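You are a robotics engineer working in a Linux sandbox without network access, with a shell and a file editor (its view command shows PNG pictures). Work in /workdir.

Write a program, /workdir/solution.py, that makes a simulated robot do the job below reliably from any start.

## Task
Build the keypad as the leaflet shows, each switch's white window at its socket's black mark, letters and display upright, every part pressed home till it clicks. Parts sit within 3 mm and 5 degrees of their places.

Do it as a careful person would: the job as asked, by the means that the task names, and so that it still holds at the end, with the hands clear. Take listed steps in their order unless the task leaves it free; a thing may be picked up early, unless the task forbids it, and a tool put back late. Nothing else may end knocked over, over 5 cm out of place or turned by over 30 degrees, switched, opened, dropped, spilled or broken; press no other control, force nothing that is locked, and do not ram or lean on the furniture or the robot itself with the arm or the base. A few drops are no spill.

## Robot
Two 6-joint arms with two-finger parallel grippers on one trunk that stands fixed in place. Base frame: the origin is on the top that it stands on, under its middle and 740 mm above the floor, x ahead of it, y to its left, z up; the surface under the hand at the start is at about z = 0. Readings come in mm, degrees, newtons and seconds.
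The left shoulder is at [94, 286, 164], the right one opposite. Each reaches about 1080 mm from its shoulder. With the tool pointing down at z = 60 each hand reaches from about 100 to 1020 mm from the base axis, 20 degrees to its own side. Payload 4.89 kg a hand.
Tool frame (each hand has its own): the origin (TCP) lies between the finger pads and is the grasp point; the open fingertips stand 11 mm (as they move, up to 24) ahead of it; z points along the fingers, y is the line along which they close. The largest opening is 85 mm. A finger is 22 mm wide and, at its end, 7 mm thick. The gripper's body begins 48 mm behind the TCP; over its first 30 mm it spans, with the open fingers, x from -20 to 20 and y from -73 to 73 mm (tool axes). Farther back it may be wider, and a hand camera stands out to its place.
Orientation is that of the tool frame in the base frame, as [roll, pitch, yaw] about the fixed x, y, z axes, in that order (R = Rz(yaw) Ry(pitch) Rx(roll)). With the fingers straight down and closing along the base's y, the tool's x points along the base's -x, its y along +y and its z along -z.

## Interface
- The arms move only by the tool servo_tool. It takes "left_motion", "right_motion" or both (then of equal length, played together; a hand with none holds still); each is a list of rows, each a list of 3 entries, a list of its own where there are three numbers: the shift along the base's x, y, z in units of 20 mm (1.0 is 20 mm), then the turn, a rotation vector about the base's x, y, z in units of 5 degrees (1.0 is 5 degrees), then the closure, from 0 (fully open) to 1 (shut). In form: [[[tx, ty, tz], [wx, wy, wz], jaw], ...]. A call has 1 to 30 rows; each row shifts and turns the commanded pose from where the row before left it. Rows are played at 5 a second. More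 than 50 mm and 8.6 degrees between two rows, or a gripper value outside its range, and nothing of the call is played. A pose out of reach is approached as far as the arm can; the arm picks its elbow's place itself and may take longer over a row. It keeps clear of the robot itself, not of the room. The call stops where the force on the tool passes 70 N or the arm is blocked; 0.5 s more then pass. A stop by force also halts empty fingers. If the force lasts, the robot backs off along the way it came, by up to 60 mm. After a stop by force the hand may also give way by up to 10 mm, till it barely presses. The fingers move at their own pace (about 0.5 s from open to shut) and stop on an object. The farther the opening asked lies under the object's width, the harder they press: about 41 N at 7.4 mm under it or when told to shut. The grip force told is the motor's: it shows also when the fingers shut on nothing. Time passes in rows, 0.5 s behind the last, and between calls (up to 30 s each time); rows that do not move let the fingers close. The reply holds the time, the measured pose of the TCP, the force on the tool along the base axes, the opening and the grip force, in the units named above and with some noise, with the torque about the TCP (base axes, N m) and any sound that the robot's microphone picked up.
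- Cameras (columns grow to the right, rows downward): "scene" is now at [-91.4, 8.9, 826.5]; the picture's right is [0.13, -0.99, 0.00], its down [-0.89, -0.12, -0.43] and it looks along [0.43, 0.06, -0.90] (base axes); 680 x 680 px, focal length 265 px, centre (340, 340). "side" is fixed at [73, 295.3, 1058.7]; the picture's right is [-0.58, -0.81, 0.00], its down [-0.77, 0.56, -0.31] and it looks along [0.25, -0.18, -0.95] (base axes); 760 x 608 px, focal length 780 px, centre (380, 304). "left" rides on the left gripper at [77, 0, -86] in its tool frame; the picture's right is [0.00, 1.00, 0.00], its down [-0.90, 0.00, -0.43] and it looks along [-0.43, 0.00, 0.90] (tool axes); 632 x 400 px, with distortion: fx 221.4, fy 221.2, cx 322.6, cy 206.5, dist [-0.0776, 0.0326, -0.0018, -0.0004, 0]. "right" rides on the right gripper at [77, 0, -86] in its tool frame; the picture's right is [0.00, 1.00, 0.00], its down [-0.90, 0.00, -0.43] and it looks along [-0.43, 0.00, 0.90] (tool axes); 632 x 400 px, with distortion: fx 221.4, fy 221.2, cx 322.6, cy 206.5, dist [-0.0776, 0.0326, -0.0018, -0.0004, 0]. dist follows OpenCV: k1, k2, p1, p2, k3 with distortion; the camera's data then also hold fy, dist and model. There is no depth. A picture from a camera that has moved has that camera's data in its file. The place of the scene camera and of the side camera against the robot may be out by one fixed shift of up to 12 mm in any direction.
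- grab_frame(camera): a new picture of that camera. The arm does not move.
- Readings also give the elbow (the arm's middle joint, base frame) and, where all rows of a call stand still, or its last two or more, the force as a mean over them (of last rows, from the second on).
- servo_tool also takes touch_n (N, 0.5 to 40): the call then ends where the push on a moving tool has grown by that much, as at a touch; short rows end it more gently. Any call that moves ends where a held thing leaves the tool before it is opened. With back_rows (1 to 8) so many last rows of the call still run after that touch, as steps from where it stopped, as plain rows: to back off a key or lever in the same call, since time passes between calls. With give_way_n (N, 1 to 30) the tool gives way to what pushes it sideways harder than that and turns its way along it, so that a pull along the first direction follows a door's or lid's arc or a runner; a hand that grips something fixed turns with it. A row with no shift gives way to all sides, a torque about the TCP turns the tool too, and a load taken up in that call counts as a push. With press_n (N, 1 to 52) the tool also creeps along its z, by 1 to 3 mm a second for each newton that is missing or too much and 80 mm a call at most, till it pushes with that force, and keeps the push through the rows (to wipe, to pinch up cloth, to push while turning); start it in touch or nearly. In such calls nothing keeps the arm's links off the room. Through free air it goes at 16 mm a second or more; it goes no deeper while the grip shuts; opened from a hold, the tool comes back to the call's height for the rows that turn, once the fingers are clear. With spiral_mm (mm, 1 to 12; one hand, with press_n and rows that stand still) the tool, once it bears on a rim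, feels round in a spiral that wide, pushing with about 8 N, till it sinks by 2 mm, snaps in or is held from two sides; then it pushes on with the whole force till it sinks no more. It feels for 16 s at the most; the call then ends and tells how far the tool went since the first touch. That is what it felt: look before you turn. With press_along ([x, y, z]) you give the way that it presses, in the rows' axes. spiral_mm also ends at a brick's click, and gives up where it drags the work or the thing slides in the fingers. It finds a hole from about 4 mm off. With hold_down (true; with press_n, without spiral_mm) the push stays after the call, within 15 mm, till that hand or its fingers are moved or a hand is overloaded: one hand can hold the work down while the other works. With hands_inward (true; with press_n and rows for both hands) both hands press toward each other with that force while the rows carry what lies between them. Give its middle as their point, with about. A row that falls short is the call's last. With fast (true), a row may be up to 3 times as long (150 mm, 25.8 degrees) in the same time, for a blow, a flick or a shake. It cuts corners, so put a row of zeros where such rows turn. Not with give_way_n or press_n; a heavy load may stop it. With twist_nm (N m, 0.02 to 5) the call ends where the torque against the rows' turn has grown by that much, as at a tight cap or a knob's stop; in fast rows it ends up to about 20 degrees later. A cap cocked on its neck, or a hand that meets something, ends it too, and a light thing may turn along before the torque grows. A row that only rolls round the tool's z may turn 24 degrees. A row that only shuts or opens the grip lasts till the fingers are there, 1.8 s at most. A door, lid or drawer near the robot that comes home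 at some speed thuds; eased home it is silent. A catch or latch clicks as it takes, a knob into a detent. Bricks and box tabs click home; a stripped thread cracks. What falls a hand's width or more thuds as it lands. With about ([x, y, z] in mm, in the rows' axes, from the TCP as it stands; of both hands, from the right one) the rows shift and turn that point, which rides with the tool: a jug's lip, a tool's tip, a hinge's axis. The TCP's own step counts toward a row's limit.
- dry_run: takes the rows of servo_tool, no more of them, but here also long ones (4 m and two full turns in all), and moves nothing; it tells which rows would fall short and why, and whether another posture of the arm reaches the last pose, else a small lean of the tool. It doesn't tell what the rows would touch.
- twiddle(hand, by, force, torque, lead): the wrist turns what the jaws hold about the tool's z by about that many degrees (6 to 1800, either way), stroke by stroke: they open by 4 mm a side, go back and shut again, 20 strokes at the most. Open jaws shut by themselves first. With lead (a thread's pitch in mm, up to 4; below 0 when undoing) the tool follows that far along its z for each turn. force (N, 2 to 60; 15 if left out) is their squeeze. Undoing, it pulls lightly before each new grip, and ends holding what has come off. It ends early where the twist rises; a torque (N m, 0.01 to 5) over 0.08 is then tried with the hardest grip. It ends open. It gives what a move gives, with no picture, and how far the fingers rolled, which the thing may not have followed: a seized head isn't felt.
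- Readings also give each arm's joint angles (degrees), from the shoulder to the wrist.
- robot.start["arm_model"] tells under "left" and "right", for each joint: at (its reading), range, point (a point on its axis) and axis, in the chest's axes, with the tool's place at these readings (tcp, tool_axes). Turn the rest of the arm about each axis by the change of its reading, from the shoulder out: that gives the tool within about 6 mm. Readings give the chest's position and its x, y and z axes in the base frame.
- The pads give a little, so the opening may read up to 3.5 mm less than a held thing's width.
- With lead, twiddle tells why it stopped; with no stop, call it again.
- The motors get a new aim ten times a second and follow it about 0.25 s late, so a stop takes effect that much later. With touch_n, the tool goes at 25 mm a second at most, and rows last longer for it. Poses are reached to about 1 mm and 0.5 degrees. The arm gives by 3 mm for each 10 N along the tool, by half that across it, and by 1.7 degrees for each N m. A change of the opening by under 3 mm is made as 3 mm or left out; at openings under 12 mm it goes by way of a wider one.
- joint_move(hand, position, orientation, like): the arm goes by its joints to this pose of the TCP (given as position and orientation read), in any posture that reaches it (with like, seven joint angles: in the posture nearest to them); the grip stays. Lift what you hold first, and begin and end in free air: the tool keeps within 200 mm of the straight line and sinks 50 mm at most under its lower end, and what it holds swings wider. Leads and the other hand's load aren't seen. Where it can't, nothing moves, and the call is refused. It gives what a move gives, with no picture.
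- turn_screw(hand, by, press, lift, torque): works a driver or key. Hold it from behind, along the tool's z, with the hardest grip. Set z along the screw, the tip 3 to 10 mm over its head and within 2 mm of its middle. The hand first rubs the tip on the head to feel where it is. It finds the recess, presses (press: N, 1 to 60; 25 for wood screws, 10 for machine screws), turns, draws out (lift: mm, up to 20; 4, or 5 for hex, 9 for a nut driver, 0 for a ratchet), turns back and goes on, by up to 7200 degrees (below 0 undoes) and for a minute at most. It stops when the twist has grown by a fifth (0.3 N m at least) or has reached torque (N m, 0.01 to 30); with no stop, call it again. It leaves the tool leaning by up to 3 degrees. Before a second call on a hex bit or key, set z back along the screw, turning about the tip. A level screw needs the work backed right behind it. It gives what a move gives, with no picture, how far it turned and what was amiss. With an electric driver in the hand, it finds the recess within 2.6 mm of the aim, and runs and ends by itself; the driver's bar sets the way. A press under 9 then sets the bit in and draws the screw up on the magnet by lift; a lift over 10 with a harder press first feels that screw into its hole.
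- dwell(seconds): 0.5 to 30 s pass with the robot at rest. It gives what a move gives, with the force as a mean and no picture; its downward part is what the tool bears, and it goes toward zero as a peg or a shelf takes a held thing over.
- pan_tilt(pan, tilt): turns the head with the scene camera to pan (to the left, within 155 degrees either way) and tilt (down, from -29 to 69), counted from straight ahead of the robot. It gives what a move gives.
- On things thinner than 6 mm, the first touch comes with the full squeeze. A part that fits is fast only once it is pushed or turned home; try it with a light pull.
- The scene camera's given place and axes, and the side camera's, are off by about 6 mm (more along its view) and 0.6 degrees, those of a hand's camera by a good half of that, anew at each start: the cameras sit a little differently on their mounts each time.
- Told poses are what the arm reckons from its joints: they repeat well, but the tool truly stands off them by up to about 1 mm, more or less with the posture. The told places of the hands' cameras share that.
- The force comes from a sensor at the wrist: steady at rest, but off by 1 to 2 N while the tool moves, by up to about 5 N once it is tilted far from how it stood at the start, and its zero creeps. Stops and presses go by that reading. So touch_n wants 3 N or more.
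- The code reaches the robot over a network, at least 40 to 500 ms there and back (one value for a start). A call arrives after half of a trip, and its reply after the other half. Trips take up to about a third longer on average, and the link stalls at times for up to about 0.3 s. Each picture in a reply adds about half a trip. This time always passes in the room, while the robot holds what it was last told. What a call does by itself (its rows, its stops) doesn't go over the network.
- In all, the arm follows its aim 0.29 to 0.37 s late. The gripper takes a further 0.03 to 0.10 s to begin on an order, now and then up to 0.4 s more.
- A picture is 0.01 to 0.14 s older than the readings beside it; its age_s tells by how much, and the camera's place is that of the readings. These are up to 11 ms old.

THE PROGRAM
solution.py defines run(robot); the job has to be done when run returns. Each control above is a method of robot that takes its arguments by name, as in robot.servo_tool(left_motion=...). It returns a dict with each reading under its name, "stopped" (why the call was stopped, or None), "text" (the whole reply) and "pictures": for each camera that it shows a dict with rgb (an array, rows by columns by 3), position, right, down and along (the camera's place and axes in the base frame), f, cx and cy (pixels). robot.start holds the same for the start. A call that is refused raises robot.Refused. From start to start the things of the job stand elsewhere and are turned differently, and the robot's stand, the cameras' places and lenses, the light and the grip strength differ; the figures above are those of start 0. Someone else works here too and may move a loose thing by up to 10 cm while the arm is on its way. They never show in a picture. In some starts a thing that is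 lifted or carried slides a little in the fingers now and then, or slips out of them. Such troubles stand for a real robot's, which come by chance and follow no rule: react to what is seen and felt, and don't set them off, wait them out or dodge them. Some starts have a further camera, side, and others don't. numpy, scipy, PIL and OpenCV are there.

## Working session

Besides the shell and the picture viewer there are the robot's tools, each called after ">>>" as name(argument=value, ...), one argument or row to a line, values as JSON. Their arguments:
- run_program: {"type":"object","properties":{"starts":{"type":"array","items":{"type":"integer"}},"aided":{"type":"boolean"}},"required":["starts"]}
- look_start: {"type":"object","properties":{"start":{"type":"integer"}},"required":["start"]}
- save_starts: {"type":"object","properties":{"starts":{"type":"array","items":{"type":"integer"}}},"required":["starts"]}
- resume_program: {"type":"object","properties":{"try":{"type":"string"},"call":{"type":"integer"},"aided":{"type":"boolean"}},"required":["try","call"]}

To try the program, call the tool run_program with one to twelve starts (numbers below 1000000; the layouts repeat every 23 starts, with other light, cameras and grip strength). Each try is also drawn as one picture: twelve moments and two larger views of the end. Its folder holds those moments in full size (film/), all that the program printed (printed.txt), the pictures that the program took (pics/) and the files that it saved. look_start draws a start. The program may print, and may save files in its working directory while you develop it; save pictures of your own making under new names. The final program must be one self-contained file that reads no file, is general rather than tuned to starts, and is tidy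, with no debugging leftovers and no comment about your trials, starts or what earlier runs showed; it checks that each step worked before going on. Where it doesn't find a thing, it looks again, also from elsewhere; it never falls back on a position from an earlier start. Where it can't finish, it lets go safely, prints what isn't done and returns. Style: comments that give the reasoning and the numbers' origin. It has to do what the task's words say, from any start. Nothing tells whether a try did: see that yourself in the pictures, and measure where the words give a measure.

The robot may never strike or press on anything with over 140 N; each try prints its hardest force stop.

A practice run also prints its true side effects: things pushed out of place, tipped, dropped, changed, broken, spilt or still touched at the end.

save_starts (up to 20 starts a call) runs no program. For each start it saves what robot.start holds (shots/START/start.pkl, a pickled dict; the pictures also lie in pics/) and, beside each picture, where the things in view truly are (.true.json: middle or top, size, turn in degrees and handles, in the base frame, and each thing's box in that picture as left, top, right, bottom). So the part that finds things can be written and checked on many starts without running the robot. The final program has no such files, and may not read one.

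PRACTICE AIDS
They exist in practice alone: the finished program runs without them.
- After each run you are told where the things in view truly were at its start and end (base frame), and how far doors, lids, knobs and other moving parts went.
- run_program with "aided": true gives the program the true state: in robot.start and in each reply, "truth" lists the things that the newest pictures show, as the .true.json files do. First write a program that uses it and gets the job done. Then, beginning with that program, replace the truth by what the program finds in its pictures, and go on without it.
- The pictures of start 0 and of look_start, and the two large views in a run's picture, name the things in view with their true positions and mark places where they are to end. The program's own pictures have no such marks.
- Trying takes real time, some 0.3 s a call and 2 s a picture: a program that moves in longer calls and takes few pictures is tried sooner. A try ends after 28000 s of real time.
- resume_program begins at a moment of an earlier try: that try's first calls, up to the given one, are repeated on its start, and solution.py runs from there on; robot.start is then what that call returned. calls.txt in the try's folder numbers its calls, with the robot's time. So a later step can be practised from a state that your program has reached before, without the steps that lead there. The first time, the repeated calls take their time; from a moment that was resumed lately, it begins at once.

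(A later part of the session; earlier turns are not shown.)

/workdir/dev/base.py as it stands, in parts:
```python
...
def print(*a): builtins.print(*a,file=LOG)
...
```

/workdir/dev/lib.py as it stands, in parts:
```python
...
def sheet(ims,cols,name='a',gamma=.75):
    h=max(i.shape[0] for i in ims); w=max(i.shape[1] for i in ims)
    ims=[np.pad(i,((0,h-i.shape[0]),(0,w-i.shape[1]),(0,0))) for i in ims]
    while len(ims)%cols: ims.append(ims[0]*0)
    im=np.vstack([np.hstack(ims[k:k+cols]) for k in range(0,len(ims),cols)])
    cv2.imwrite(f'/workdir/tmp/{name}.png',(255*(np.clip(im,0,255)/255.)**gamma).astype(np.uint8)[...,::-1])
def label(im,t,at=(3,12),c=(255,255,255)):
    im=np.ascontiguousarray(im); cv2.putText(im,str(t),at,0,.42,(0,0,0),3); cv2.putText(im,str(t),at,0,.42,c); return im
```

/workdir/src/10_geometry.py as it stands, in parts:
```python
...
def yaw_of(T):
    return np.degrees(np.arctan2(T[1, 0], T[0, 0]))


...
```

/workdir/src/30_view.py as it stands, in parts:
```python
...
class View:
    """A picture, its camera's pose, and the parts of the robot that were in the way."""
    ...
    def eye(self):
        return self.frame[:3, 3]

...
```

>>> run_program(
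  starts=[184,173,175,176,177,178,172,165,170,171,162,163],
)

```text
start 184: the program ran to its end; ended at 2392 s after 1449 calls; force stops 0; side effects: none; picture: runs/026_start184/film.png
truly, at the start (base frame, mm): keypad case middle [287.0, 22.0, 18.0], turned -97.0 degrees; key switch middle [468.0, 334.0, 9.0], turned -165.0 degrees; key switch middle [247.0, 447.0, 9.0], turned -139.0 degrees; key switch middle [337.0, 383.0, 9.0], turned -139.0 degrees; key switch middle [166.0, 240.0, 9.0], turned -48.0 degrees; key switch middle [149.0, 319.0, 9.0], turned -55.0 degrees; key switch middle [374.0, 218.0, 15.0], turned -64.0 degrees; key switch middle [36.0, 295.0, 9.0], turned 113.0 degrees; key switch middle [357.0, 465.0, 9.0], turned 24.0 degrees; score display middle [398.0, -28.0, 6.0], turned 128.0 degrees; tall keycap middle [376.0, -368.0, 6.0], turned 51.0 degrees; tall keycap middle [93.0, -243.0, 6.0], turned -40.0 degrees; tall keycap middle [189.0, 7.0, 6.0], turned 138.0 degrees; tall keycap middle [304.0, -260.0, 6.0], turned 76.0 degrees; tall keycap middle [539.0, -240.0, 6.0], turned -153.0 degrees; tall keycap middle [304.0, -300.0, 6.0], turned 132.0 degrees
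truly, at the end (base frame, mm): keypad case middle [287.0, 22.0, 18.0], turned -97.0 degrees; key switch middle [278.0, 105.0, 23.0], turned -97.0 degrees; key switch middle [276.0, 86.0, 23.0], turned -97.0 degrees; key switch middle [273.0, 67.0, 23.0], turned -97.0 degrees; key switch middle [271.0, 48.0, 23.0], turned -97.0 degrees; key switch middle [266.0, 0.0, 23.0], turned -97.0 degrees; key switch middle [263.0, -19.0, 23.0], turned -97.0 degrees; key switch middle [261.0, -38.0, 23.0], turned -97.0 degrees; key switch middle [259.0, -57.0, 23.0], turned -97.0 degrees; score display middle [311.0, 19.0, 28.0], turned -97.0 degrees; tall keycap middle [278.0, 105.0, 34.0], turned -97.0 degrees; tall keycap middle [276.0, 86.0, 34.0], turned -97.0 degrees; tall keycap middle [273.0, 67.0, 34.0], turned -97.0 degrees; tall keycap middle [271.0, 48.0, 34.0], turned -97.0 degrees; tall keycap middle [266.0, 0.0, 34.0], turned -97.0 degrees; tall keycap middle [263.0, -19.0, 34.0], turned -97.0 degrees
the green switch: the left arm did not get there (stopped in row 6 (left hand): the held thing left the tool; the commanded pose is now the measured one)
the orange switch: the left arm did not get there (stopped in row 7 (left hand): the held thing left the tool; the commanded pose is now the measured one)
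the teal switch: it slipped out of the fingers
the orange cap: the right arm did not get there (stopped in row 22 (right hand): the held thing left the tool; the commanded pose is now the measured one)
The keypad is built; every part clicked home.

start 173: the program ran to its end; ended at 2083 s after 1148 calls; force stops 0; side effects: none; picture: runs/026_start173/film.png
truly, at the start (base frame, mm): keypad case middle [218.0, -100.0, 18.0], turned 101.0 degrees; key switch middle [309.0, 75.0, 9.0], turned 77.0 degrees; key switch middle [101.0, 264.0, 9.0], turned -156.0 degrees; key switch middle [358.0, 342.0, 9.0], turned 25.0 degrees; key switch middle [137.0, 113.0, 9.0], turned 47.0 degrees; key switch middle [57.0, 200.0, 9.0], turned 40.0 degrees; key switch middle [328.0, 186.0, 9.0], turned -22.0 degrees; key switch middle [214.0, 98.0, 9.0], turned -52.0 degrees; key switch middle [278.0, 238.0, 15.0], turned -90.0 degrees; score display middle [359.0, -293.0, 6.0], turned -71.0 degrees; tall keycap middle [343.0, -136.0, 6.0], turned -6.0 degrees; tall keycap middle [33.0, -269.0, 6.0], turned -150.0 degrees; tall keycap middle [76.0, -274.0, 6.0], turned 101.0 degrees; tall keycap middle [123.0, -242.0, 6.0], turned -112.0 degrees; tall keycap middle [184.0, -492.0, 6.0], turned 48.0 degrees; tall keycap middle [169.0, -260.0, 6.0], turned 19.0 degrees
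truly, at the end (base frame, mm): keypad case middle [219.0, -99.0, 18.0], turned 101.0 degrees; key switch middle [252.0, -175.0, 23.0], turned 100.0 degrees; key switch middle [249.0, -157.0, 23.0], turned 100.0 degrees; key switch middle [245.0, -138.0, 23.0], turned 101.0 degrees; key switch middle [242.0, -119.0, 23.0], turned 101.0 degrees; key switch middle [233.0, -72.0, 23.0], turned 100.0 degrees; key switch middle [229.0, -53.0, 23.0], turned 101.0 degrees; key switch middle [226.0, -35.0, 23.0], turned 101.0 degrees; key switch middle [222.0, -16.0, 23.0], turned 101.0 degrees; score display middle [195.0, -104.0, 28.0], turned 101.0 degrees; tall keycap middle [252.0, -175.0, 34.0], turned 101.0 degrees; tall keycap middle [249.0, -157.0, 34.0], turned 101.0 degrees; tall keycap middle [245.0, -138.0, 34.0], turned 101.0 degrees; tall keycap middle [242.0, -119.0, 34.0], turned 100.0 degrees; tall keycap middle [233.0, -72.0, 34.0], turned 100.0 degrees; tall keycap middle [229.0, -53.0, 34.0], turned 101.0 degrees
the teal switch: the left arm did not get there (stopped in row 8 (left hand): the held thing left the tool; the commanded pose is now the measured one)
The keypad is built; every part clicked home.

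start 175: the program ran to its end; ended at 1864 s after 1057 calls; force stops 0; side effects: none; picture: runs/026_start175/film.png
truly, at the start (base frame, mm): keypad case middle [334.0, 105.0, 18.0], turned -177.0 degrees; key switch middle [560.0, 325.0, 8.0], turned 81.0 degrees; key switch middle [299.0, 482.0, 9.0], turned 94.0 degrees; key switch middle [267.0, 349.0, 9.0], turned 4.0 degrees; key switch middle [188.0, 196.0, 9.0], turned -164.0 degrees; key switch middle [292.0, 412.0, 9.0], turned 72.0 degrees; key switch middle [476.0, 273.0, 15.0], turned -99.0 degrees; key switch middle [349.0, 260.0, 15.0], turned -120.0 degrees; key switch middle [344.0, 384.0, 9.0], turned 10.0 degrees; score display middle [317.0, 19.0, 6.0], turned -20.0 degrees; tall keycap middle [501.0, -160.0, 6.0], turned 167.0 degrees; tall keycap middle [452.0, -305.0, 6.0], turned -153.0 degrees; tall keycap middle [176.0, 149.0, 6.0], turned 134.0 degrees; tall keycap middle [269.0, -120.0, 6.0], turned -3.0 degrees; tall keycap middle [127.0, -138.0, 6.0], turned -120.0 degrees; tall keycap middle [232.0, -71.0, 6.0], turned -143.0 degrees
truly, at the end (base frame, mm): keypad case middle [334.0, 105.0, 18.0], turned -177.0 degrees; key switch middle [414.0, 128.0, 23.0], turned -177.0 degrees; key switch middle [395.0, 127.0, 23.0], turned -177.0 degrees; key switch middle [376.0, 126.0, 23.0], turned -177.0 degrees; key switch middle [357.0, 125.0, 23.0], turned -177.0 degrees; key switch middle [309.0, 123.0, 23.0], turned -177.0 degrees; key switch middle [290.0, 122.0, 23.0], turned -177.0 degrees; key switch middle [271.0, 121.0, 23.0], turned -177.0 degrees; key switch middle [252.0, 120.0, 23.0], turned -177.0 degrees; score display middle [335.0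, 81.0, 28.0], turned -177.0 degrees; tall keycap middle [414.0, 128.0, 34.0], turned -177.0 degrees; tall keycap middle [395.0, 127.0, 34.0], turned -177.0 degrees; tall keycap middle [376.0, 126.0, 34.0], turned -177.0 degrees; tall keycap middle [357.0, 125.0, 34.0], turned -177.0 degrees; tall keycap middle [309.0, 123.0, 34.0], turned -177.0 degrees; tall keycap middle [290.0, 122.0, 34.0], turned -177.0 degrees
the yellow switch: it is no longer where it was
The keypad is built; every part clicked home.

start 176: the program ran to its end; ended at 1775 s after 996 calls; force stops 0; side effects: none; picture: runs/026_start176/film.png
truly, at the start (base frame, mm): keypad case middle [331.0, 7.0, 18.0], turned -89.0 degrees; key switch middle [466.0, 143.0, 9.0], turned -91.0 degrees; key switch middle [233.0, 266.0, 15.0], turned -81.0 degrees; key switch middle [330.0, 307.0, 9.0], turned 99.0 degrees; key switch middle [404.0, 106.0, 9.0], turned -12.0 degrees; key switch middle [296.0, 346.0, 9.0], turned 122.0 degrees; key switch middle [326.0, 202.0, 9.0], turned -119.0 degrees; key switch middle [238.0, 232.0, 15.0], turned -81.0 degrees; key switch middle [450.0, 285.0, 9.0], turned -47.0 degrees; score display middle [506.0, -317.0, 6.0], turned -48.0 degrees; tall keycap middle [469.0, -117.0, 6.0], turned 99.0 degrees; tall keycap middle [409.0, -398.0, 6.0], turned 178.0 degrees; tall keycap middle [427.0, -98.0, 6.0], turned -69.0 degrees; tall keycap middle [270.0, -265.0, 6.0], turned 96.0 degrees; tall keycap middle [415.0, -31.0, 6.0], turned 62.0 degrees; tall keycap middle [232.0, -75.0, 6.0], turned 42.0 degrees
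truly, at the end (base frame, mm): keypad case middle [331.0, 7.0, 18.0], turned -89.0 degrees; key switch middle [310.0, 88.0, 23.0], turned -89.0 degrees; key switch middle [311.0, 69.0, 23.0], turned -89.0 degrees; key switch middle [311.0, 50.0, 23.0], turned -89.0 degrees; key switch middle [311.0, 31.0, 23.0], turned -89.0 degrees; key switch middle [312.0, -17.0, 23.0], turned -89.0 degrees; key switch middle [312.0, -36.0, 23.0], turned -89.0 degrees; key switch middle [312.0, -55.0, 23.0], turned -89.0 degrees; key switch middle [313.0, -74.0, 23.0], turned -89.0 degrees; score display middle [355.0, 8.0, 28.0], turned -89.0 degrees; tall keycap middle [310.0, 88.0, 34.0], turned -89.0 degrees; tall keycap middle [311.0, 69.0, 34.0], turned -89.0 degrees; tall keycap middle [311.0, 50.0, 34.0], turned -89.0 degrees; tall keycap middle [311.0, 31.0, 34.0], turned -89.0 degrees; tall keycap middle [312.0, -17.0, 34.0], turned -89.0 degrees; tall keycap middle [312.0, -36.0, 34.0], turned -89.0 degrees
the white cap: it is no longer where it was
The keypad is built; every part clicked home.

start 177: the program ran to its end; ended at 1676 s after 1015 calls; force stops 0; side effects: none; picture: runs/026_start177/film.png
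truly, at the start (base frame, mm): keypad case middle [189.0, 114.0, 18.0], turned 177.0 degrees; key switch middle [323.0, 331.0, 15.0], turned -64.0 degrees; key switch middle [179.0, 219.0, 9.0], turned 115.0 degrees; key switch middle [253.0, 380.0, 8.0], turned -18.0 degrees; key switch middle [14.0, 169.0, 9.0], turned 155.0 degrees; key switch middle [291.0, 504.0, 9.0], turned 140.0 degrees; key switch middle [240.0, 202.0, 9.0], turned 49.0 degrees; key switch middle [122.0, 241.0, 9.0], turned 90.0 degrees; key switch middle [266.0, 243.0, 9.0], turned -131.0 degrees; score display middle [264.0, -226.0, 6.0], turned 159.0 degrees; tall keycap middle [265.0, -131.0, 6.0], turned -19.0 degrees; tall keycap middle [173.0, -42.0, 6.0], turned 24.0 degrees; tall keycap middle [144.0, -118.0, 6.0], turned 20.0 degrees; tall keycap middle [166.0, -263.0, 6.0], turned -89.0 degrees; tall keycap middle [383.0, -42.0, 6.0], turned -161.0 degrees; tall keycap middle [256.0, -347.0, 6.0], turned 25.0 degrees
truly, at the end (base frame, mm): keypad case middle [188.0, 115.0, 18.0], turned 177.0 degrees; key switch middle [270.0, 130.0, 23.0], turned 177.0 degrees; key switch middle [251.0, 131.0, 23.0], turned 177.0 degrees; key switch middle [232.0, 132.0, 23.0], turned 177.0 degrees; key switch middle [213.0, 133.0, 23.0], turned 177.0 degrees; key switch middle [165.0, 135.0, 23.0], turned 177.0 degrees; key switch middle [146.0, 136.0, 23.0], turned 177.0 degrees; key switch middle [127.0, 137.0, 23.0], turned 177.0 degrees; key switch middle [108.0, 138.0, 23.0], turned 177.0 degrees; score display middle [187.0, 91.0, 28.0], turned 177.0 degrees; tall keycap middle [270.0, 130.0, 34.0], turned 177.0 degrees; tall keycap middle [251.0, 131.0, 34.0], turned 177.0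 degrees; tall keycap middle [232.0, 132.0, 34.0], turned 177.0 degrees; tall keycap middle [213.0, 133.0, 34.0], turned 177.0 degrees; tall keycap middle [165.0, 135.0, 34.0], turned 177.0 degrees; tall keycap middle [146.0, 136.0, 34.0], turned 178.0 degrees
The keypad is built; every part clicked home.

start 178: the program did not end by itself; ended at 30085 s after 18853 calls; force stops 0; side effects: none; picture: runs/026_start178/film.png
truly, at the start (base frame, mm): keypad case middle [307.0, 43.0, 18.0], turned -97.0 degrees; key switch middle [381.0, 252.0, 15.0], turned -77.0 degrees; key switch middle [205.0, 326.0, 8.0], turned 71.0 degrees; key switch middle [428.0, 374.0, 9.0], turned -17.0 degrees; key switch middle [35.0, 96.0, 9.0], turned -178.0 degrees; key switch middle [133.0, 241.0, 9.0], turned 154.0 degrees; key switch middle [390.0, 217.0, 15.0], turned -77.0 degrees; key switch middle [98.0, 195.0, 9.0], turned -47.0 degrees; key switch middle [208.0, 140.0, 9.0], turned 16.0 degrees; score display middle [355.0, -326.0, 6.0], turned 121.0 degrees; tall keycap middle [401.0, -114.0, 6.0], turned 56.0 degrees; tall keycap middle [437.0, -188.0, 6.0], turned 150.0 degrees; tall keycap middle [176.0, 18.0, 6.0], turned 158.0 degrees; tall keycap middle [325.0, -141.0, 6.0], turned 154.0 degrees; tall keycap middle [232.0, -156.0, 6.0], turned 99.0 degrees; tall keycap middle [126.0, -293.0, 6.0], turned 123.0 degrees
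truly, at the end (base frame, mm): keypad case middle [337.0, 20.0, 18.0], turned -98.0 degrees; key switch middle [381.0, 252.0, 15.0], turned -77.0 degrees; key switch middle [205.0, 326.0, 8.0], turned 71.0 degrees; key switch middle [428.0, 374.0, 9.0], turned -17.0 degrees; key switch middle [35.0, 96.0, 9.0], turned -178.0 degrees; key switch middle [133.0, 241.0, 9.0], turned 154.0 degrees; key switch middle [390.0, 217.0, 15.0], turned -77.0 degrees; key switch middle [98.0, 195.0, 9.0], turned -47.0 degrees; key switch middle [208.0, 140.0, 9.0], turned 16.0 degrees; score display middle [355.0, -326.0, 6.0], turned 121.0 degrees; tall keycap middle [401.0, -114.0, 6.0], turned 56.0 degrees; tall keycap middle [437.0, -188.0, 6.0], turned 150.0 degrees; tall keycap middle [176.0, 18.0, 6.0], turned 158.0 degrees; tall keycap middle [325.0, -141.0, 6.0], turned 154.0 degrees; tall keycap middle [232.0, -156.0, 6.0], turned 99.0 degrees; tall keycap middle [126.0, -293.0, 6.0], turned 123.0 degrees

start 172: the program ran to its end; ended at 1499 s after 939 calls; force stops 0; side effects: none; picture: runs/026_start172/film.png
truly, at the start (base frame, mm): keypad case middle [273.0, -14.0, 18.0], turned -167.0 degrees; key switch middle [496.0, 30.0, 9.0], turned 64.0 degrees; key switch middle [228.0, 347.0, 9.0], turned 1.0 degrees; key switch middle [515.0, 244.0, 9.0], turned -126.0 degrees; key switch middle [169.0, 105.0, 15.0], turned -114.0 degrees; key switch middle [328.0, 355.0, 9.0], turned 17.0 degrees; key switch middle [388.0, 180.0, 9.0], turned -49.0 degrees; key switch middle [183.0, 137.0, 15.0], turned -114.0 degrees; key switch middle [327.0, 209.0, 15.0], turned -84.0 degrees; score display middle [365.0, -341.0, 6.0], turned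 -40.0 degrees; tall keycap middle [419.0, -391.0, 6.0], turned -118.0 degrees; tall keycap middle [309.0, -128.0, 6.0], turned 134.0 degrees; tall keycap middle [441.0, -210.0, 6.0], turned -88.0 degrees; tall keycap middle [150.0, -364.0, 6.0], turned 42.0 degrees; tall keycap middle [374.0, -240.0, 6.0], turned -159.0 degrees; tall keycap middle [424.0, -323.0, 6.0], turned 94.0 degrees
truly, at the end (base frame, mm): keypad case middle [273.0, -14.0, 18.0], turned -167.0 degrees; key switch middle [348.0, 23.0, 23.0], turned -167.0 degrees; key switch middle [329.0, 19.0, 23.0], turned -167.0 degrees; key switch middle [311.0, 14.0, 23.0], turned -167.0 degrees; key switch middle [292.0, 10.0, 23.0], turned -167.0 degrees; key switch middle [245.0, -1.0, 23.0], turned -167.0 degrees; key switch middle [227.0, -5.0, 23.0], turned -167.0 degrees; key switch middle [208.0, -10.0, 23.0], turned -167.0 degrees; key switch middle [190.0, -14.0, 23.0], turned -167.0 degrees; score display middle [278.0, -37.0, 28.0], turned -167.0 degrees; tall keycap middle [348.0, 23.0, 34.0], turned -167.0 degrees; tall keycap middle [329.0, 19.0, 34.0], turned -167.0 degrees; tall keycap middle [311.0, 14.0, 34.0], turned -167.0 degrees; tall keycap middle [292.0, 10.0, 34.0], turned -167.0 degrees; tall keycap middle [245.0, -1.0, 34.0], turned -167.0 degrees; tall keycap middle [227.0, -5.0, 34.0], turned -167.0 degrees
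The keypad is built; every part clicked home.

start 165: the program ran to its end; ended at 1575 s after 788 calls; force stops 0; side effects: none; picture: runs/026_start165/film.png
truly, at the start (base frame, mm): keypad case middle [284.0, 169.0, 18.0], turned 10.0 degrees; key switch middle [377.0, 333.0, 9.0], turned -167.0 degrees; key switch middle [248.0, 388.0, 15.0], turned -90.0 degrees; key switch middle [289.0, 478.0, 9.0], turned 142.0 degrees; key switch middle [396.0, 264.0, 9.0], turned -6.0 degrees; key switch middle [201.0, 328.0, 9.0], turned 63.0 degrees; key switch middle [393.0, 369.0, 9.0], turned -142.0 degrees; key switch middle [184.0, 365.0, 9.0], turned -173.0 degrees; key switch middle [409.0, 431.0, 9.0], turned 48.0 degrees; score display middle [236.0, -216.0, 6.0], turned -6.0 degrees; tall keycap middle [390.0, -267.0, 6.0], turned 21.0 degrees; tall keycap middle [213.0, 12.0, 6.0], turned 175.0 degrees; tall keycap middle [79.0, 28.0, 6.0], turned 132.0 degrees; tall keycap middle [265.0, 34.0, 6.0], turned -68.0 degrees; tall keycap middle [427.0, -102.0, 6.0], turned 63.0 degrees; tall keycap middle [242.0, -58.0, 6.0], turned 79.0 degrees
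truly, at the end (base frame, mm): keypad case middle [284.0, 169.0, 18.0], turned 10.0 degrees; key switch middle [207.0, 136.0, 23.0], turned 10.0 degrees; key switch middle [226.0, 140.0, 23.0], turned 10.0 degrees; key switch middle [245.0, 143.0, 23.0], turned 10.0 degrees; key switch middle [263.0, 146.0, 23.0], turned 10.0 degrees; key switch middle [311.0, 154.0, 23.0], turned 10.0 degrees; key switch middle [329.0, 157.0, 23.0], turned 10.0 degrees; key switch middle [93.0, 327.0, 8.0], turned 155.0 degrees; key switch middle [409.0, 431.0, 9.0], turned 48.0 degrees; score display middle [236.0, -216.0, 6.0], turned -6.0 degrees; tall keycap middle [390.0, -267.0, 6.0], turned 21.0 degrees; tall keycap middle [213.0, 12.0, 6.0], turned 175.0 degrees; tall keycap middle [79.0, 28.0, 6.0], turned 132.0 degrees; tall keycap middle [265.0, 34.0, 6.0], turned -68.0 degrees; tall keycap middle [427.0, -102.0, 6.0], turned 63.0 degrees; tall keycap middle [242.0, -58.0, 6.0], turned 79.0 degrees
the teal switch: the fingers have no room round it
the teal switch: the fingers have no room round it
the teal switch: the fingers have no room round it
the teal switch: the fingers have no room round it
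the teal switch: the fingers have no room round it
the teal switch: the fingers have no room round it
the teal switch: the fingers have no room round it
the teal switch: the fingers have no room round it
the teal switch: the fingers have no room round it
the teal switch: the fingers have no room round it
the teal switch: the fingers have no room round it
the teal switch: the fingers have no room round it
the teal switch: the fingers have no room round it
the teal switch: the fingers have no room round it
the teal switch: the fingers have no room round it
the teal switch: the fingers have no room round it
Stopped: the teal switch could not be fitted.
Not fitted: the teal switch, the pink switch, the display, the blue cap, the white cap, the pink cap, the yellow cap, the green cap, the red cap, the orange cap, the purple cap, the left knob, the right knob.

start 170: the program ran to its end; ended at 581 s after 302 calls; force stops 0; side effects: none; picture: runs/026_start170/film.png
truly, at the start (base frame, mm): keypad case middle [297.0, 94.0, 18.0], turned -58.0 degrees; key switch middle [502.0, 288.0, 9.0], turned -124.0 degrees; key switch middle [206.0, 335.0, 15.0], turned -77.0 degrees; key switch middle [440.0, 392.0, 9.0], turned 136.0 degrees; key switch middle [222.0, 267.0, 15.0], turned -77.0 degrees; key switch middle [275.0, 454.0, 9.0], turned 91.0 degrees; key switch middle [388.0, 252.0, 9.0], turned 132.0 degrees; key switch middle [154.0, 336.0, 8.0], turned 163.0 degrees; key switch middle [435.0, 480.0, 9.0], turned -38.0 degrees; score display middle [566.0, -244.0, 6.0], turned -43.0 degrees; tall keycap middle [368.0, -311.0, 6.0], turned 66.0 degrees; tall keycap middle [448.0, 14.0, 6.0], turned -122.0 degrees; tall keycap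 middle [163.0, -219.0, 6.0], turned 130.0 degrees; tall keycap middle [252.0, -83.0, 6.0], turned 161.0 degrees; tall keycap middle [404.0, -121.0, 6.0], turned -130.0 degrees; tall keycap middle [216.0, -236.0, 6.0], turned -86.0 degrees
truly, at the end (base frame, mm): keypad case middle [221.0, 67.0, 18.0], turned -58.0 degrees; key switch middle [162.0, 126.0, 23.0], turned -60.0 degrees; key switch middle [206.0, 335.0, 15.0], turned -77.0 degrees; key switch middle [440.0, 392.0, 9.0], turned 136.0 degrees; key switch middle [222.0, 267.0, 15.0], turned -77.0 degrees; key switch middle [275.0, 454.0, 9.0], turned 91.0 degrees; key switch middle [388.0, 252.0, 9.0], turned 132.0 degrees; key switch middle [154.0, 336.0, 8.0], turned 163.0 degrees; key switch middle [435.0, 480.0, 9.0], turned -38.0 degrees; score display middle [566.0, -244.0, 6.0], turned -43.0 degrees; tall keycap middle [368.0, -311.0, 6.0], turned 66.0 degrees; tall keycap middle [448.0, 14.0, 6.0], turned -122.0 degrees; tall keycap middle [163.0, -219.0, 6.0], turned 130.0 degrees; tall keycap middle [252.0, -83.0, 6.0], turned 161.0 degrees; tall keycap middle [404.0, -121.0, 6.0], turned -130.0 degrees; tall keycap middle [216.0, -236.0, 6.0], turned -86.0 degrees
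the red switch: it is no longer where it was
the yellow switch: the fingers have no room round it
the yellow switch: the fingers have no room round it
the yellow switch: the fingers have no room round it
the yellow switch: the fingers have no room round it
the yellow switch: the fingers have no room round it
the yellow switch: the fingers have no room round it
the yellow switch: the fingers have no room round it
the yellow switch: the fingers have no room round it
the yellow switch: the fingers have no room round it
the yellow switch: the fingers have no room round it
the yellow switch: the fingers have no room round it
the yellow switch: the fingers have no room round it
the yellow switch: the fingers have no room round it
the yellow switch: the fingers have no room round it
the yellow switch: the fingers have no room round it
the yellow switch: the fingers have no room round it
Stopped: the yellow switch could not be fitted.
Not fitted: the yellow switch, the green switch, the blue switch, the purple switch, the orange switch, the teal switch, the pink switch, the display, the blue cap, the white cap, the pink cap, the yellow cap, the green cap, the red cap, the orange cap, the purple cap, the left knob, the right knob.

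start 171: the program ran to its end; ended at 2080 s after 1253 calls; force stops 0; side effects: none; picture: runs/026_start171/film.png
truly, at the start (base frame, mm): keypad case middle [141.0, 21.0, 18.0], turned 93.0 degrees; key switch middle [311.0, 125.0, 9.0], turned -13.0 degrees; key switch middle [228.0, 280.0, 15.0], turned -107.0 degrees; key switch middle [358.0, 348.0, 8.0], turned -154.0 degrees; key switch middle [334.0, 34.0, 9.0], turned -59.0 degrees; key switch middle [238.0, 314.0, 15.0], turned -107.0 degrees; key switch middle [495.0, 212.0, 9.0], turned 115.0 degrees; key switch middle [218.0, 247.0, 15.0], turned -107.0 degrees; key switch middle [392.0, 286.0, 9.0], turned 17.0 degrees; score display middle [511.0, -366.0, 6.0], turned 114.0 degrees; tall keycap middle [387.0, -195.0, 6.0], turned -56.0 degrees; tall keycap middle [336.0, -236.0, 6.0], turned 161.0 degrees; tall keycap middle [531.0, -298.0, 6.0], turned 15.0 degrees; tall keycap middle [447.0, 33.0, 6.0], turned 39.0 degrees; tall keycap middle [370.0, -138.0, 6.0], turned -85.0 degrees; tall keycap middle [424.0, -128.0, 6.0], turned -139.0 degrees
truly, at the end (base frame, mm): keypad case middle [141.0, 21.0, 18.0], turned 93.0 degrees; key switch middle [164.0, -59.0, 23.0], turned 93.0 degrees; key switch middle [163.0, -40.0, 23.0], turned 93.0 degrees; key switch middle [162.0, -21.0, 23.0], turned 93.0 degrees; key switch middle [161.0, -2.0, 23.0], turned 93.0 degrees; key switch middle [159.0, 46.0, 23.0], turned 92.0 degrees; key switch middle [158.0, 65.0, 23.0], turned 93.0 degrees; key switch middle [157.0, 84.0, 23.0], turned 93.0 degrees; key switch middle [156.0, 103.0, 23.0], turned 93.0 degrees; score display middle [117.0, 20.0, 28.0], turned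 93.0 degrees; tall keycap middle [164.0, -59.0, 34.0], turned 93.0 degrees; tall keycap middle [163.0, -40.0, 34.0], turned 93.0 degrees; tall keycap middle [162.0, -21.0, 34.0], turned 92.0 degrees; tall keycap middle [161.0, -2.0, 34.0], turned 93.0 degrees; tall keycap middle [159.0, 46.0, 34.0], turned 93.0 degrees; tall keycap middle [158.0, 65.0, 34.0], turned 93.0 degrees
the red switch: the left arm did not get there (stopped in row 5 (left hand): the held thing left the tool; the commanded pose is now the measured one)
The keypad is built; every part clicked home.

start 162: the program ran to its end; ended at 2113 s after 1247 calls; force stops 0; side effects: none; picture: runs/026_start162/film.png
truly, at the start (base frame, mm): keypad case middle [345.0, 14.0, 18.0], turned 93.0 degrees; key switch middle [348.0, 219.0, 9.0], turned 39.0 degrees; key switch middle [178.0, 390.0, 9.0], turned 155.0 degrees; key switch middle [433.0, 413.0, 9.0], turned -160.0 degrees; key switch middle [268.0, 207.0, 9.0], turned -49.0 degrees; key switch middle [199.0, 300.0, 9.0], turned 103.0 degrees; key switch middle [415.0, 219.0, 9.0], turned 149.0 degrees; key switch middle [196.0, 227.0, 9.0], turned 102.0 degrees; key switch middle [366.0, 410.0, 8.0], turned -66.0 degrees; score display middle [440.0, -9.0, 6.0], turned 70.0 degrees; tall keycap middle [309.0, -285.0, 6.0], turned -165.0 degrees; tall keycap middle [287.0, -229.0, 6.0], turned -147.0 degrees; tall keycap middle [359.0, -264.0, 6.0], turned 67.0 degrees; tall keycap middle [258.0, -6.0, 6.0], turned 111.0 degrees; tall keycap middle [466.0, -103.0, 6.0], turned 91.0 degrees; tall keycap middle [400.0, -370.0, 6.0], turned 6.0 degrees
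truly, at the end (base frame, mm): keypad case middle [338.0, -70.0, 18.0], turned 93.0 degrees; key switch middle [361.0, -150.0, 23.0], turned 93.0 degrees; key switch middle [360.0, -131.0, 23.0], turned 93.0 degrees; key switch middle [359.0, -112.0, 23.0], turned 94.0 degrees; key switch middle [358.0, -93.0, 23.0], turned 93.0 degrees; key switch middle [356.0, -45.0, 23.0], turned 93.0 degrees; key switch middle [355.0, -26.0, 23.0], turned 93.0 degrees; key switch middle [354.0, -7.0, 23.0], turned 93.0 degrees; key switch middle [353.0, 12.0, 23.0], turned 93.0 degrees; score display middle [314.0, -71.0, 28.0], turned 93.0 degrees; tall keycap middle [361.0, -150.0, 34.0], turned 93.0 degrees; tall keycap middle [360.0, -131.0, 34.0], turned 93.0 degrees; tall keycap middle [359.0, -112.0, 34.0], turned 93.0 degrees; tall keycap middle [358.0, -93.0, 34.0], turned 93.0 degrees; tall keycap middle [356.0, -45.0, 34.0], turned 93.0 degrees; tall keycap middle [355.0, -26.0, 34.0], turned 93.0 degrees
looking round: the left camera had too few views of the case
the green switch: the left arm did not get there (stopped in row 15 (left hand): the held thing left the tool; the commanded pose is now the measured one)
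The keypad is built; every part clicked home.

start 163: the program ran to its end; ended at 1852 s after 1134 calls; force stops 0; side effects: none; picture: runs/026_start163/film.png
truly, at the start (base frame, mm): keypad case middle [338.0, 50.0, 18.0], turned -90.0 degrees; key switch middle [461.0, 183.0, 9.0], turned -66.0 degrees; key switch middle [306.0, 346.0, 15.0], turned -97.0 degrees; key switch middle [390.0, 420.0, 8.0], turned 139.0 degrees; key switch middle [206.0, 82.0, 9.0], turned 131.0 degrees; key switch middle [163.0, 355.0, 9.0], turned -137.0 degrees; key switch middle [472.0, 229.0, 9.0], turned -126.0 degrees; key switch middle [166.0, 255.0, 9.0], turned 179.0 degrees; key switch middle [377.0, 203.0, 9.0], turned -135.0 degrees; score display middle [455.0, -256.0, 6.0], turned 133.0 degrees; tall keycap middle [471.0, -55.0, 6.0], turned 16.0 degrees; tall keycap middle [437.0, -177.0, 6.0], turned -47.0 degrees; tall keycap middle [474.0, 4.0, 6.0], turned 4.0 degrees; tall keycap middle [399.0, -299.0, 6.0], turned 147.0 degrees; tall keycap middle [209.0, -409.0, 6.0], turned -68.0 degrees; tall keycap middle [345.0, -385.0, 6.0], turned 146.0 degrees
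truly, at the end (base frame, mm): keypad case middle [338.0, 50.0, 18.0], turned -90.0 degrees; key switch middle [319.0, 131.0, 23.0], turned -90.0 degrees; key switch middle [319.0, 112.0, 23.0], turned -90.0 degrees; key switch middle [319.0, 93.0, 23.0], turned -90.0 degrees; key switch middle [319.0, 74.0, 23.0], turned -90.0 degrees; key switch middle [319.0, 26.0, 23.0], turned -90.0 degrees; key switch middle [319.0, 7.0, 23.0], turned -90.0 degrees; key switch middle [319.0, -12.0, 23.0], turned -90.0 degrees; key switch middle [319.0, -31.0, 23.0], turned -90.0 degrees; score display middle [362.0, 50.0, 28.0], turned -90.0 degrees; tall keycap middle [319.0, 131.0, 34.0], turned -90.0 degrees; tall keycap middle [319.0, 112.0, 34.0], turned -90.0 degrees; tall keycap middle [319.0, 93.0, 34.0], turned -90.0 degrees; tall keycap middle [319.0, 74.0, 34.0], turned -90.0 degrees; tall keycap middle [319.0, 26.0, 34.0], turned -90.0 degrees; tall keycap middle [319.0, 7.0, 34.0], turned -90.0 degrees
the teal switch: the right arm did not get there (stopped in row 13 (right hand): the held thing left the tool; the commanded pose is now the measured one)
The keypad is built; every part clicked home.
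```

```bash
cd /workdir; ls runs/026_start178 runs/026_start170; wc -l runs/026_start178/log.txt; head -90 runs/026_start178/log.txt | cut -c1-200
```

```text
runs/026_start170:
calls.txt
film
film.png
log.txt
pics
printed.txt
solution.py
views.pkl

runs/026_start178:
calls.txt
film
film.png
log.txt
pics
printed.txt
solution.py
12570 runs/026_start178/log.txt
  pic 0 scene call 12
head [-105. -795.  760.  815.] [488.  72.] [321.6  51.3] -95.0 0.85
  pic 1 left call 15
  find case 0.85
   case 0.82 -0.51 2.03 0.21 share 0.98
  pic 2 left call 18
  pic 3 left call 21
  pic 4 left call 24
  pic 5 left call 27
  pic 6 left call 30
  pic 7 left call 33
left calibrated [326.2  39.1  22.3] -96.98 0.93 [-17.5   9.2   9.9] [-0.7  0.1 -0.5]
  pic 8 left call 36
  pic 9 left call 39
  pic 10 left call 42
  pic 11 left call 45
   gone green [411.4 384.9   9. ]
  pic 12 left call 50
  pic 13 left call 53
   gone teal [ 84.6 184.4   9. ]
   gone yellow [192.9 335.2   9. ]
  pic 14 left call 56
  pic 15 right call 63
  find case 0.83
   case 0.32 0.8 5.55 0.22 share 1.0
  pic 16 right call 66
  pic 17 right call 69
  pic 18 right call 72
  pic 19 right call 75
  pic 20 right call 78
  pic 21 right call 81
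right calibrated [336.9  20.1  22.3] -97.41 0.99 [-2.4 -0.4  5.9] [-0.2 -0.1 -0.4]
  pic 22 right call 84
   gone yellow [ 291.5 -221.4    9. ]
   gone purple [ 299.2 -281.5    9. ]
   gone yellow [ 314.8 -118.9    9. ]
   gone green [ 224.7 -134.7    9. ]
   gone white [ 423. -163.    9.]
  pic 23 right call 87
   gone red [363.9 245.1   9. ]
   gone orange [371.8 211.1   9. ]
   gone blue [387.6 -91.4   9. ]
  pic 24 right call 90
  pic 25 right call 93
   gone orange [373.5 229.3  18. ]
   gone white [114.6 -34.8   9. ]
  pic 26 right call 97
  pic 27 right call 101
  pic 28 right call 104
leaflet (array([-18.,  -9.,   0.]), array([0., 0., 1.])) 0.13
== the red switch t 187.7
  pic 29 left call 112
   gone red [366.  262.9  18. ]
  pic 30 left call 115
   gone red [378.9 251.2  18. ]
   gone orange [386.5 217.5  18. ]
  pic 31 left call 118
   gone pink [203.2 146.6   9. ]
  pic 32 left call 121
   gone yellow [186.5 313.8   9. ]
  pic 33 left call 124
   gone orange [377.2 205.   18. ]
  pic 34 left call 127
   gone green [407.8 363.7   9. ]
   gone red [369.3 238.1  18. ]
   gone red [363.3 256.9  18. ]
   gone orange [371.9 222.7  18. ]
  pic 35 left call 130
   gone green [425.7 374.4   9. ]
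  pic 36 left call 134
  pic 37 left call 137
   gone orange [403.  229.3  18. ]
   gone red [395.  263.2  18. ]
   gone red [396.4 241.7  18. ]
   gone orange [404.4 207.6  18. ]
  pic 38 left call 141
   gone orange [376.3 193.2   9. ]
  pic 39 left call 145
  pic 40 left call 148
   gone green [447.8 369.1   9. ]
   gone red [368.2 235.7  14.5]
   gone red [364.6 262.1   9. ]
   gone orange [375.  206.1  18. ]
  pic 41 left call 151
   gone green [440.3 394.9   9. ]
  pic 42 left call 154
  pic 43 left call 158
   gone red [380.8 270.3  18. ]
  pic 44 left call 161
   gone orange [405.3 207.6  18. ]
```

```bash
cd /workdir; grep -v "^  pic" runs/026_start170/log.txt | head -90 | cut -c1-200
```

```text
head [ -55. -710.  815.  840.] [536.  32.] [312.5  95.4] -55.0 0.83
  find case 0.87
   case 0.31 0.24 -5.48 -0.19 share 1.0
left calibrated [222.4  71.3  22.3] -59.57 0.99 [ 4.5 -3.3 -7.5] [ 0.4 -0.7  1. ]
  find case 0.78
   case 0.53 -0.55 -1.37 -0.28 share 0.98
right calibrated [220.5  66.   22.3] -58.48 0.99 [1.6 4.8 0.4] [ 0.3 -0.2  0.2]
leaflet (array([-18.,   0.,   0.]), array([ 0.,  0., -2.])) 0.18
== the red switch t 170.0
  seen red switch [502.  290.8  -3. ] yaw -129.03 tilt 8.0 un 0.15 lead 0.57 size 17.58
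  grasp left [  4. 462.  33.   3.  98.  56.] width 15.6 rest None
  pre [-2.1 -3.   0. ] [-0.  -0.   5.2] un 0.07
SETBACK it is no longer where it was
== the red switch t 208.2
  seen red switch [499.8 287.9  -3.7] yaw -124.52 tilt 4.5 un 0.14 lead 1.23 size 17.4
  grasp left [  -0.  439.   33.    0.   90. -125.] width 15.6 rest None
  pre [2.5 1.5 0. ] [ 0.   0.  -1.1] un 0.11
  floor 0.05
  at [-0.3 -0.2 -0.2] [0.3 0.2 0.4] [-1.   0.3  0.9]
  width 14.3 41.8 [-1.   0.2  1.1]
   case -2.36 0.94 0.53 -1.32 share 0.98
  touch [-0.1 -0.5  0.8] [-0.  -0.4 -0.3] [-0.3 -0.1  1.1]
  tried [0. 0.] [-0.4  0.4] h 0.84
    push [ 0.1 -0.1 -0.2] [-0.8  1.3  5.4] 14.3 False
    push [ 0.1  0.  -0.4] [-2.4 -0.3 11.1] 14.3 False
      ! 158 ['heard: snap']
    push [ 0.   0.2 -1.5] [-3.1  1.3 15.7] 14.3 True
  RESULT True True
  after 0.75
== the yellow switch t 276.4
  seen yellow switch [205.5 333.5   3. ] yaw -77.04 tilt 2.27 un 0.04 lead 0.59 size 16.55
SETBACK the fingers have no room round it
== the yellow switch t 301.8
  seen yellow switch [204.1 334.4   3.2] yaw -77.95 tilt 4.87 un 0.05 lead 0.41 size 16.63
SETBACK the fingers have no room round it
== the yellow switch t 321.5
  seen yellow switch [205.2 333.4   3.2] yaw -77.71 tilt 1.51 un 0.05 lead 0.6 size 16.53
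SETBACK the fingers have no room round it
== the yellow switch t 341.5
  seen yellow switch [204.5 334.3   3.4] yaw -78.07 tilt 2.79 un 0.06 lead 0.41 size 16.57
SETBACK the fingers have no room round it
== the yellow switch t 361.6
  seen yellow switch [205.3 333.8   3.2] yaw -77.24 tilt 1.41 un 0.05 lead 0.58 size 16.55
SETBACK the fingers have no room round it
== the yellow switch t 380.6
  seen yellow switch [204.4 334.3   3.3] yaw -78.05 tilt 3.65 un 0.06 lead 0.59 size 16.55
SETBACK the fingers have no room round it
== the yellow switch t 399.6
  seen yellow switch [205.2 333.7   3.2] yaw -77.63 tilt 1.13 un 0.05 lead 0.62 size 16.53
SETBACK the fingers have no room round it
== the yellow switch t 415.5
  seen yellow switch [204.1 334.    3.5] yaw -77.83 tilt 4.73 un 0.05 lead 0.56 size 16.56
SETBACK the fingers have no room round it
== the yellow switch t 432.2
  seen yellow switch [205.2 333.4   3. ] yaw -76.88 tilt 2.29 un 0.05 lead 0.52 size 16.54
SETBACK the fingers have no room round it
== the yellow switch t 449.3
  seen yellow switch [204.3 334.3   3.2] yaw -77.48 tilt 3.61 un 0.06 lead 0.41 size 16.55
SETBACK the fingers have no room round it
== the yellow switch t 468.2
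  seen yellow switch [205.3 333.9   3.2] yaw -78.88 tilt 1.18 un 0.05 lead 0.61 size 16.55
SETBACK the fingers have no room round it
== the yellow switch t 485.2
  seen yellow switch [204.4 334.2   3.5] yaw -77.81 tilt 3.54 un 0.05 lead 0.71 size 16.56
SETBACK the fingers have no room round it
== the yellow switch t 503.9
  seen yellow switch [205.5 333.7   3.4] yaw -77.95 tilt 0.63 un 0.05 lead 0.53 size 16.56
SETBACK the fingers have no room round it
== the yellow switch t 519.9
  seen yellow switch [204.  334.3   3.4] yaw -77.41 tilt 4.63 un 0.06 lead 0.31 size 16.56
SETBACK the fingers have no room round it
== the yellow switch t 539.3
  seen yellow switch [205.4 333.6   3.3] yaw -77.88 tilt 1.33 un 0.05 lead 0.62 size 16.55
SETBACK the fingers have no room round it
== the yellow switch t 555.9
  seen yellow switch [204.6 334.3   3.2] yaw -77.04 tilt 3.29 un 0.05 lead 0.53 size 16.57
SETBACK the fingers have no room round it
STOPPED the yellow switch could not be fitted
real 824.53 cpu 209.76
```

```bash
cd /workdir; cat dev/lib.py; ls runs/026_start178/pics | head -30; ls runs/026_start178/pics | wc -l; du -sh runs; df -h /workdir | tail -1; grep -h calibrated runs/02[3-6]*/log.txt | cut -c1-120 | awk '{print}' | sed 's/calibrated//' | python3 -c "
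import sys,re
import numpy as np
rows=[]
for l in sys.stdin:
    n=[float(x) for x in re.findall(r'-?\d+\.?\d*',l)]
    rows.append(n[4:11])
r=np.array(rows); np.set_printoptions(precision=2,suppress=True)
print(len(r), r.mean(0), r.std(0)); 
k=np.argsort(-np.linalg.norm(r[:,1:4],axis=1))[:10]; print(r[k]); print(np.sort(r[:,0])[:10])
"
```

```text
"""exec the src modules into one namespace (dev lines kept)"""
import glob,sys,types
S=types.ModuleType('S'); sys.modules['S']=S
for f in sorted(glob.glob('/workdir/src/*.py')): exec(compile(open(f).read(),f,'exec'),S.__dict__)
globals().update({k:v for k,v in S.__dict__.items() if not k.startswith('__')})
np.set_printoptions(precision=2,suppress=True,linewidth=170)
import pickle
S.say=say=lambda *a: None
def _box(d):
    b=Box.__new__(Box); b.__dict__.update(d); return b
class Run:
    def __init__(s,name):
        s.dir=sorted(glob.glob(f'/workdir/runs/{name}') or glob.glob(f'/workdir/runs/{name}*'))[-1]; s.d=pickle.load(open(s.dir+'/views.pkl','rb')); s.n=len(s.d['views'])
    def __getitem__(s,i):
        d=dict(s.d['views'][i]); v=View.__new__(View); v.__dict__.update(d); v.rgb=cv2.imdecode(d['rgb'],1); v.blockers=[_box(b) for b in d['blockers']]; v.index=i; v.screens=[]
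        if v.hand and 'mount' in s.d: v.frame=v.told@s.d['mount'][v.hand]
        return v
def room_of(r,v):
    room=Room(); room.case=v.case; room.bench=r.d['bench']; room.leaflet=r.d['leaflet']
    if isinstance(v.fitted,int): room.fitted=STEPS[:v.fitted]
    else: room.fitted=STEPS[:len(v.fitted)+sum(h[2]>17.5 and a in SOCKETS and h[0]>8.5 for a,h in v.fitted.items())]
    return room
def sheet(ims,cols,name='a',gamma=.75):
    h=max(i.shape[0] for i in ims); w=max(i.shape[1] for i in ims)
    ims=[np.pad(i,((0,h-i.shape[0]),(0,w-i.shape[1]),(0,0))) for i in ims]
    while len(ims)%cols: ims.append(ims[0]*0)
    im=np.vstack([np.hstack(ims[k:k+cols]) for k in range(0,len(ims),cols)])
    cv2.imwrite(f'/workdir/tmp/{name}.png',(255*(np.clip(im,0,255)/255.)**gamma).astype(np.uint8)[...,::-1])
def label(im,t,at=(3,12),c=(255,255,255)):
    im=np.ascontiguousarray(im); cv2.putText(im,str(t),at,0,.42,(0,0,0),3); cv2.putText(im,str(t),at,0,.42,c); return im
000_left.json
000_left.png
000_right.json
000_right.png
000_scene.json
000_scene.png
000_side.json
000_side.png
015_scene.json
015_scene.png
020_left.json
020_left.png
023_left.json
023_left.png
027_left.json
027_left.png
031_left.json
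031_left.png
034_left.json
034_left.png
038_left.json
038_left.png
042_left.json
042_left.png
046_left.json
046_left.png
049_left.json
049_left.png
053_left.json
053_left.png
11092
12G	runs
/dev/vda        252G   13G   69G  16% /
88 [ 0.98  0.14  0.14 -0.18 -0.03  0.04 -0.02] [0.04 2.65 2.25 4.39 0.24 0.26 0.27]
[[  0.93 -17.5    9.2    9.9   -0.7    0.1   -0.5 ]
 [  1.    -1.8   -0.4  -10.5   -0.4    0.1   -0.2 ]
 [  0.99  -1.7   -1.9   10.3    0.1   -0.2    0.3 ]
 [  0.86   1.9   -0.4  -10.3   -0.2    0.    -0.3 ]
 [  0.95  -2.4   -0.3   -9.7    0.2    0.2    0.2 ]
 [  1.     3.     1.7    9.3   -0.    -0.4    0.2 ]
 [  1.    -1.7   -0.5    9.4    0.    -0.2   -0.1 ]
 [  0.99   4.5   -3.3   -7.5    0.4   -0.7    1.  ]
 [  0.99   1.2   -2.1   -8.    -0.    -0.1    0.3 ]
 [  1.     2.3   -2.6   -7.5   -0.2   -0.3    0.1 ]]
[0.64 0.86 0.91 0.93 0.95 0.97 0.98 0.98 0.98 0.98]
```

```bash
cd /workdir/dev; cat > t14.py <<'EOF'
from lib import *
import json,os
from PIL import Image
def load(d,name):
    j=json.load(open(f'{d}/pics/{name}.json')); j['rgb']=np.array(Image.open(f'{d}/pics/{name}.png').convert('RGB')); return j
if __name__=='__main__':
    ims=[]
    for run in ('178','170'):
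        d=f'/workdir/runs/026_start{run}'
        names=sorted([f[:-4] for f in os.listdir(d+'/pics') if f.endswith('left.png') and not f.startswith('000')],key=lambda s:int(s.split('_')[0]))[:7]
        for n in names:
            v=View(load(d,n)); print(run,n,v.eye.round(),v.frame[:3,2].round(2),round(yaw_of(v.frame)))
            ims.append(label(cv2.resize(v.rgb,None,fx=.5,fy=.5,interpolation=cv2.INTER_AREA),n))
        ims.append(ims[-1]*0)
    sheet(ims,4)
EOF
python t14.py
```

```text
178 020_left [322.  52. 260.] [ 0.13  0.23 -0.96] 150
178 023_left [257.  48. 168.] [ 0.5   0.42 -0.76] 130
178 027_left [264. -67. 167.] [ 0.32  0.56 -0.76] 150
178 031_left [342. 106. 153.] [-0.36 -0.62 -0.7 ] -30
178 034_left [267. 106. 188.] [-0.01  0.   -1.  ] -110
178 038_left [322.  -8. 170.] [-0.43  0.   -0.9 ] -90
178 042_left [395.   8. 162.] [-0.73  0.26 -0.64] -110
170 020_left [312.  96. 262.] [ 0.13  0.23 -0.96] 150
170 023_left [222.  96. 167.] [ 0.5   0.42 -0.76] 130
170 027_left [294.  -5. 168.] [ 0.33  0.56 -0.76] 150
170 031_left [325. 108. 171.] [-0.4  -0.15 -0.9 ] -70
170 036_left [283. 184. 189.] [ 0.01  0.   -1.  ] 170
170 040_left [323.  80. 170.] [ 0.08 -0.43 -0.9 ] 10
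170 043_left [252. 181. 162.] [ 0.39 -0.67 -0.63] 30
```

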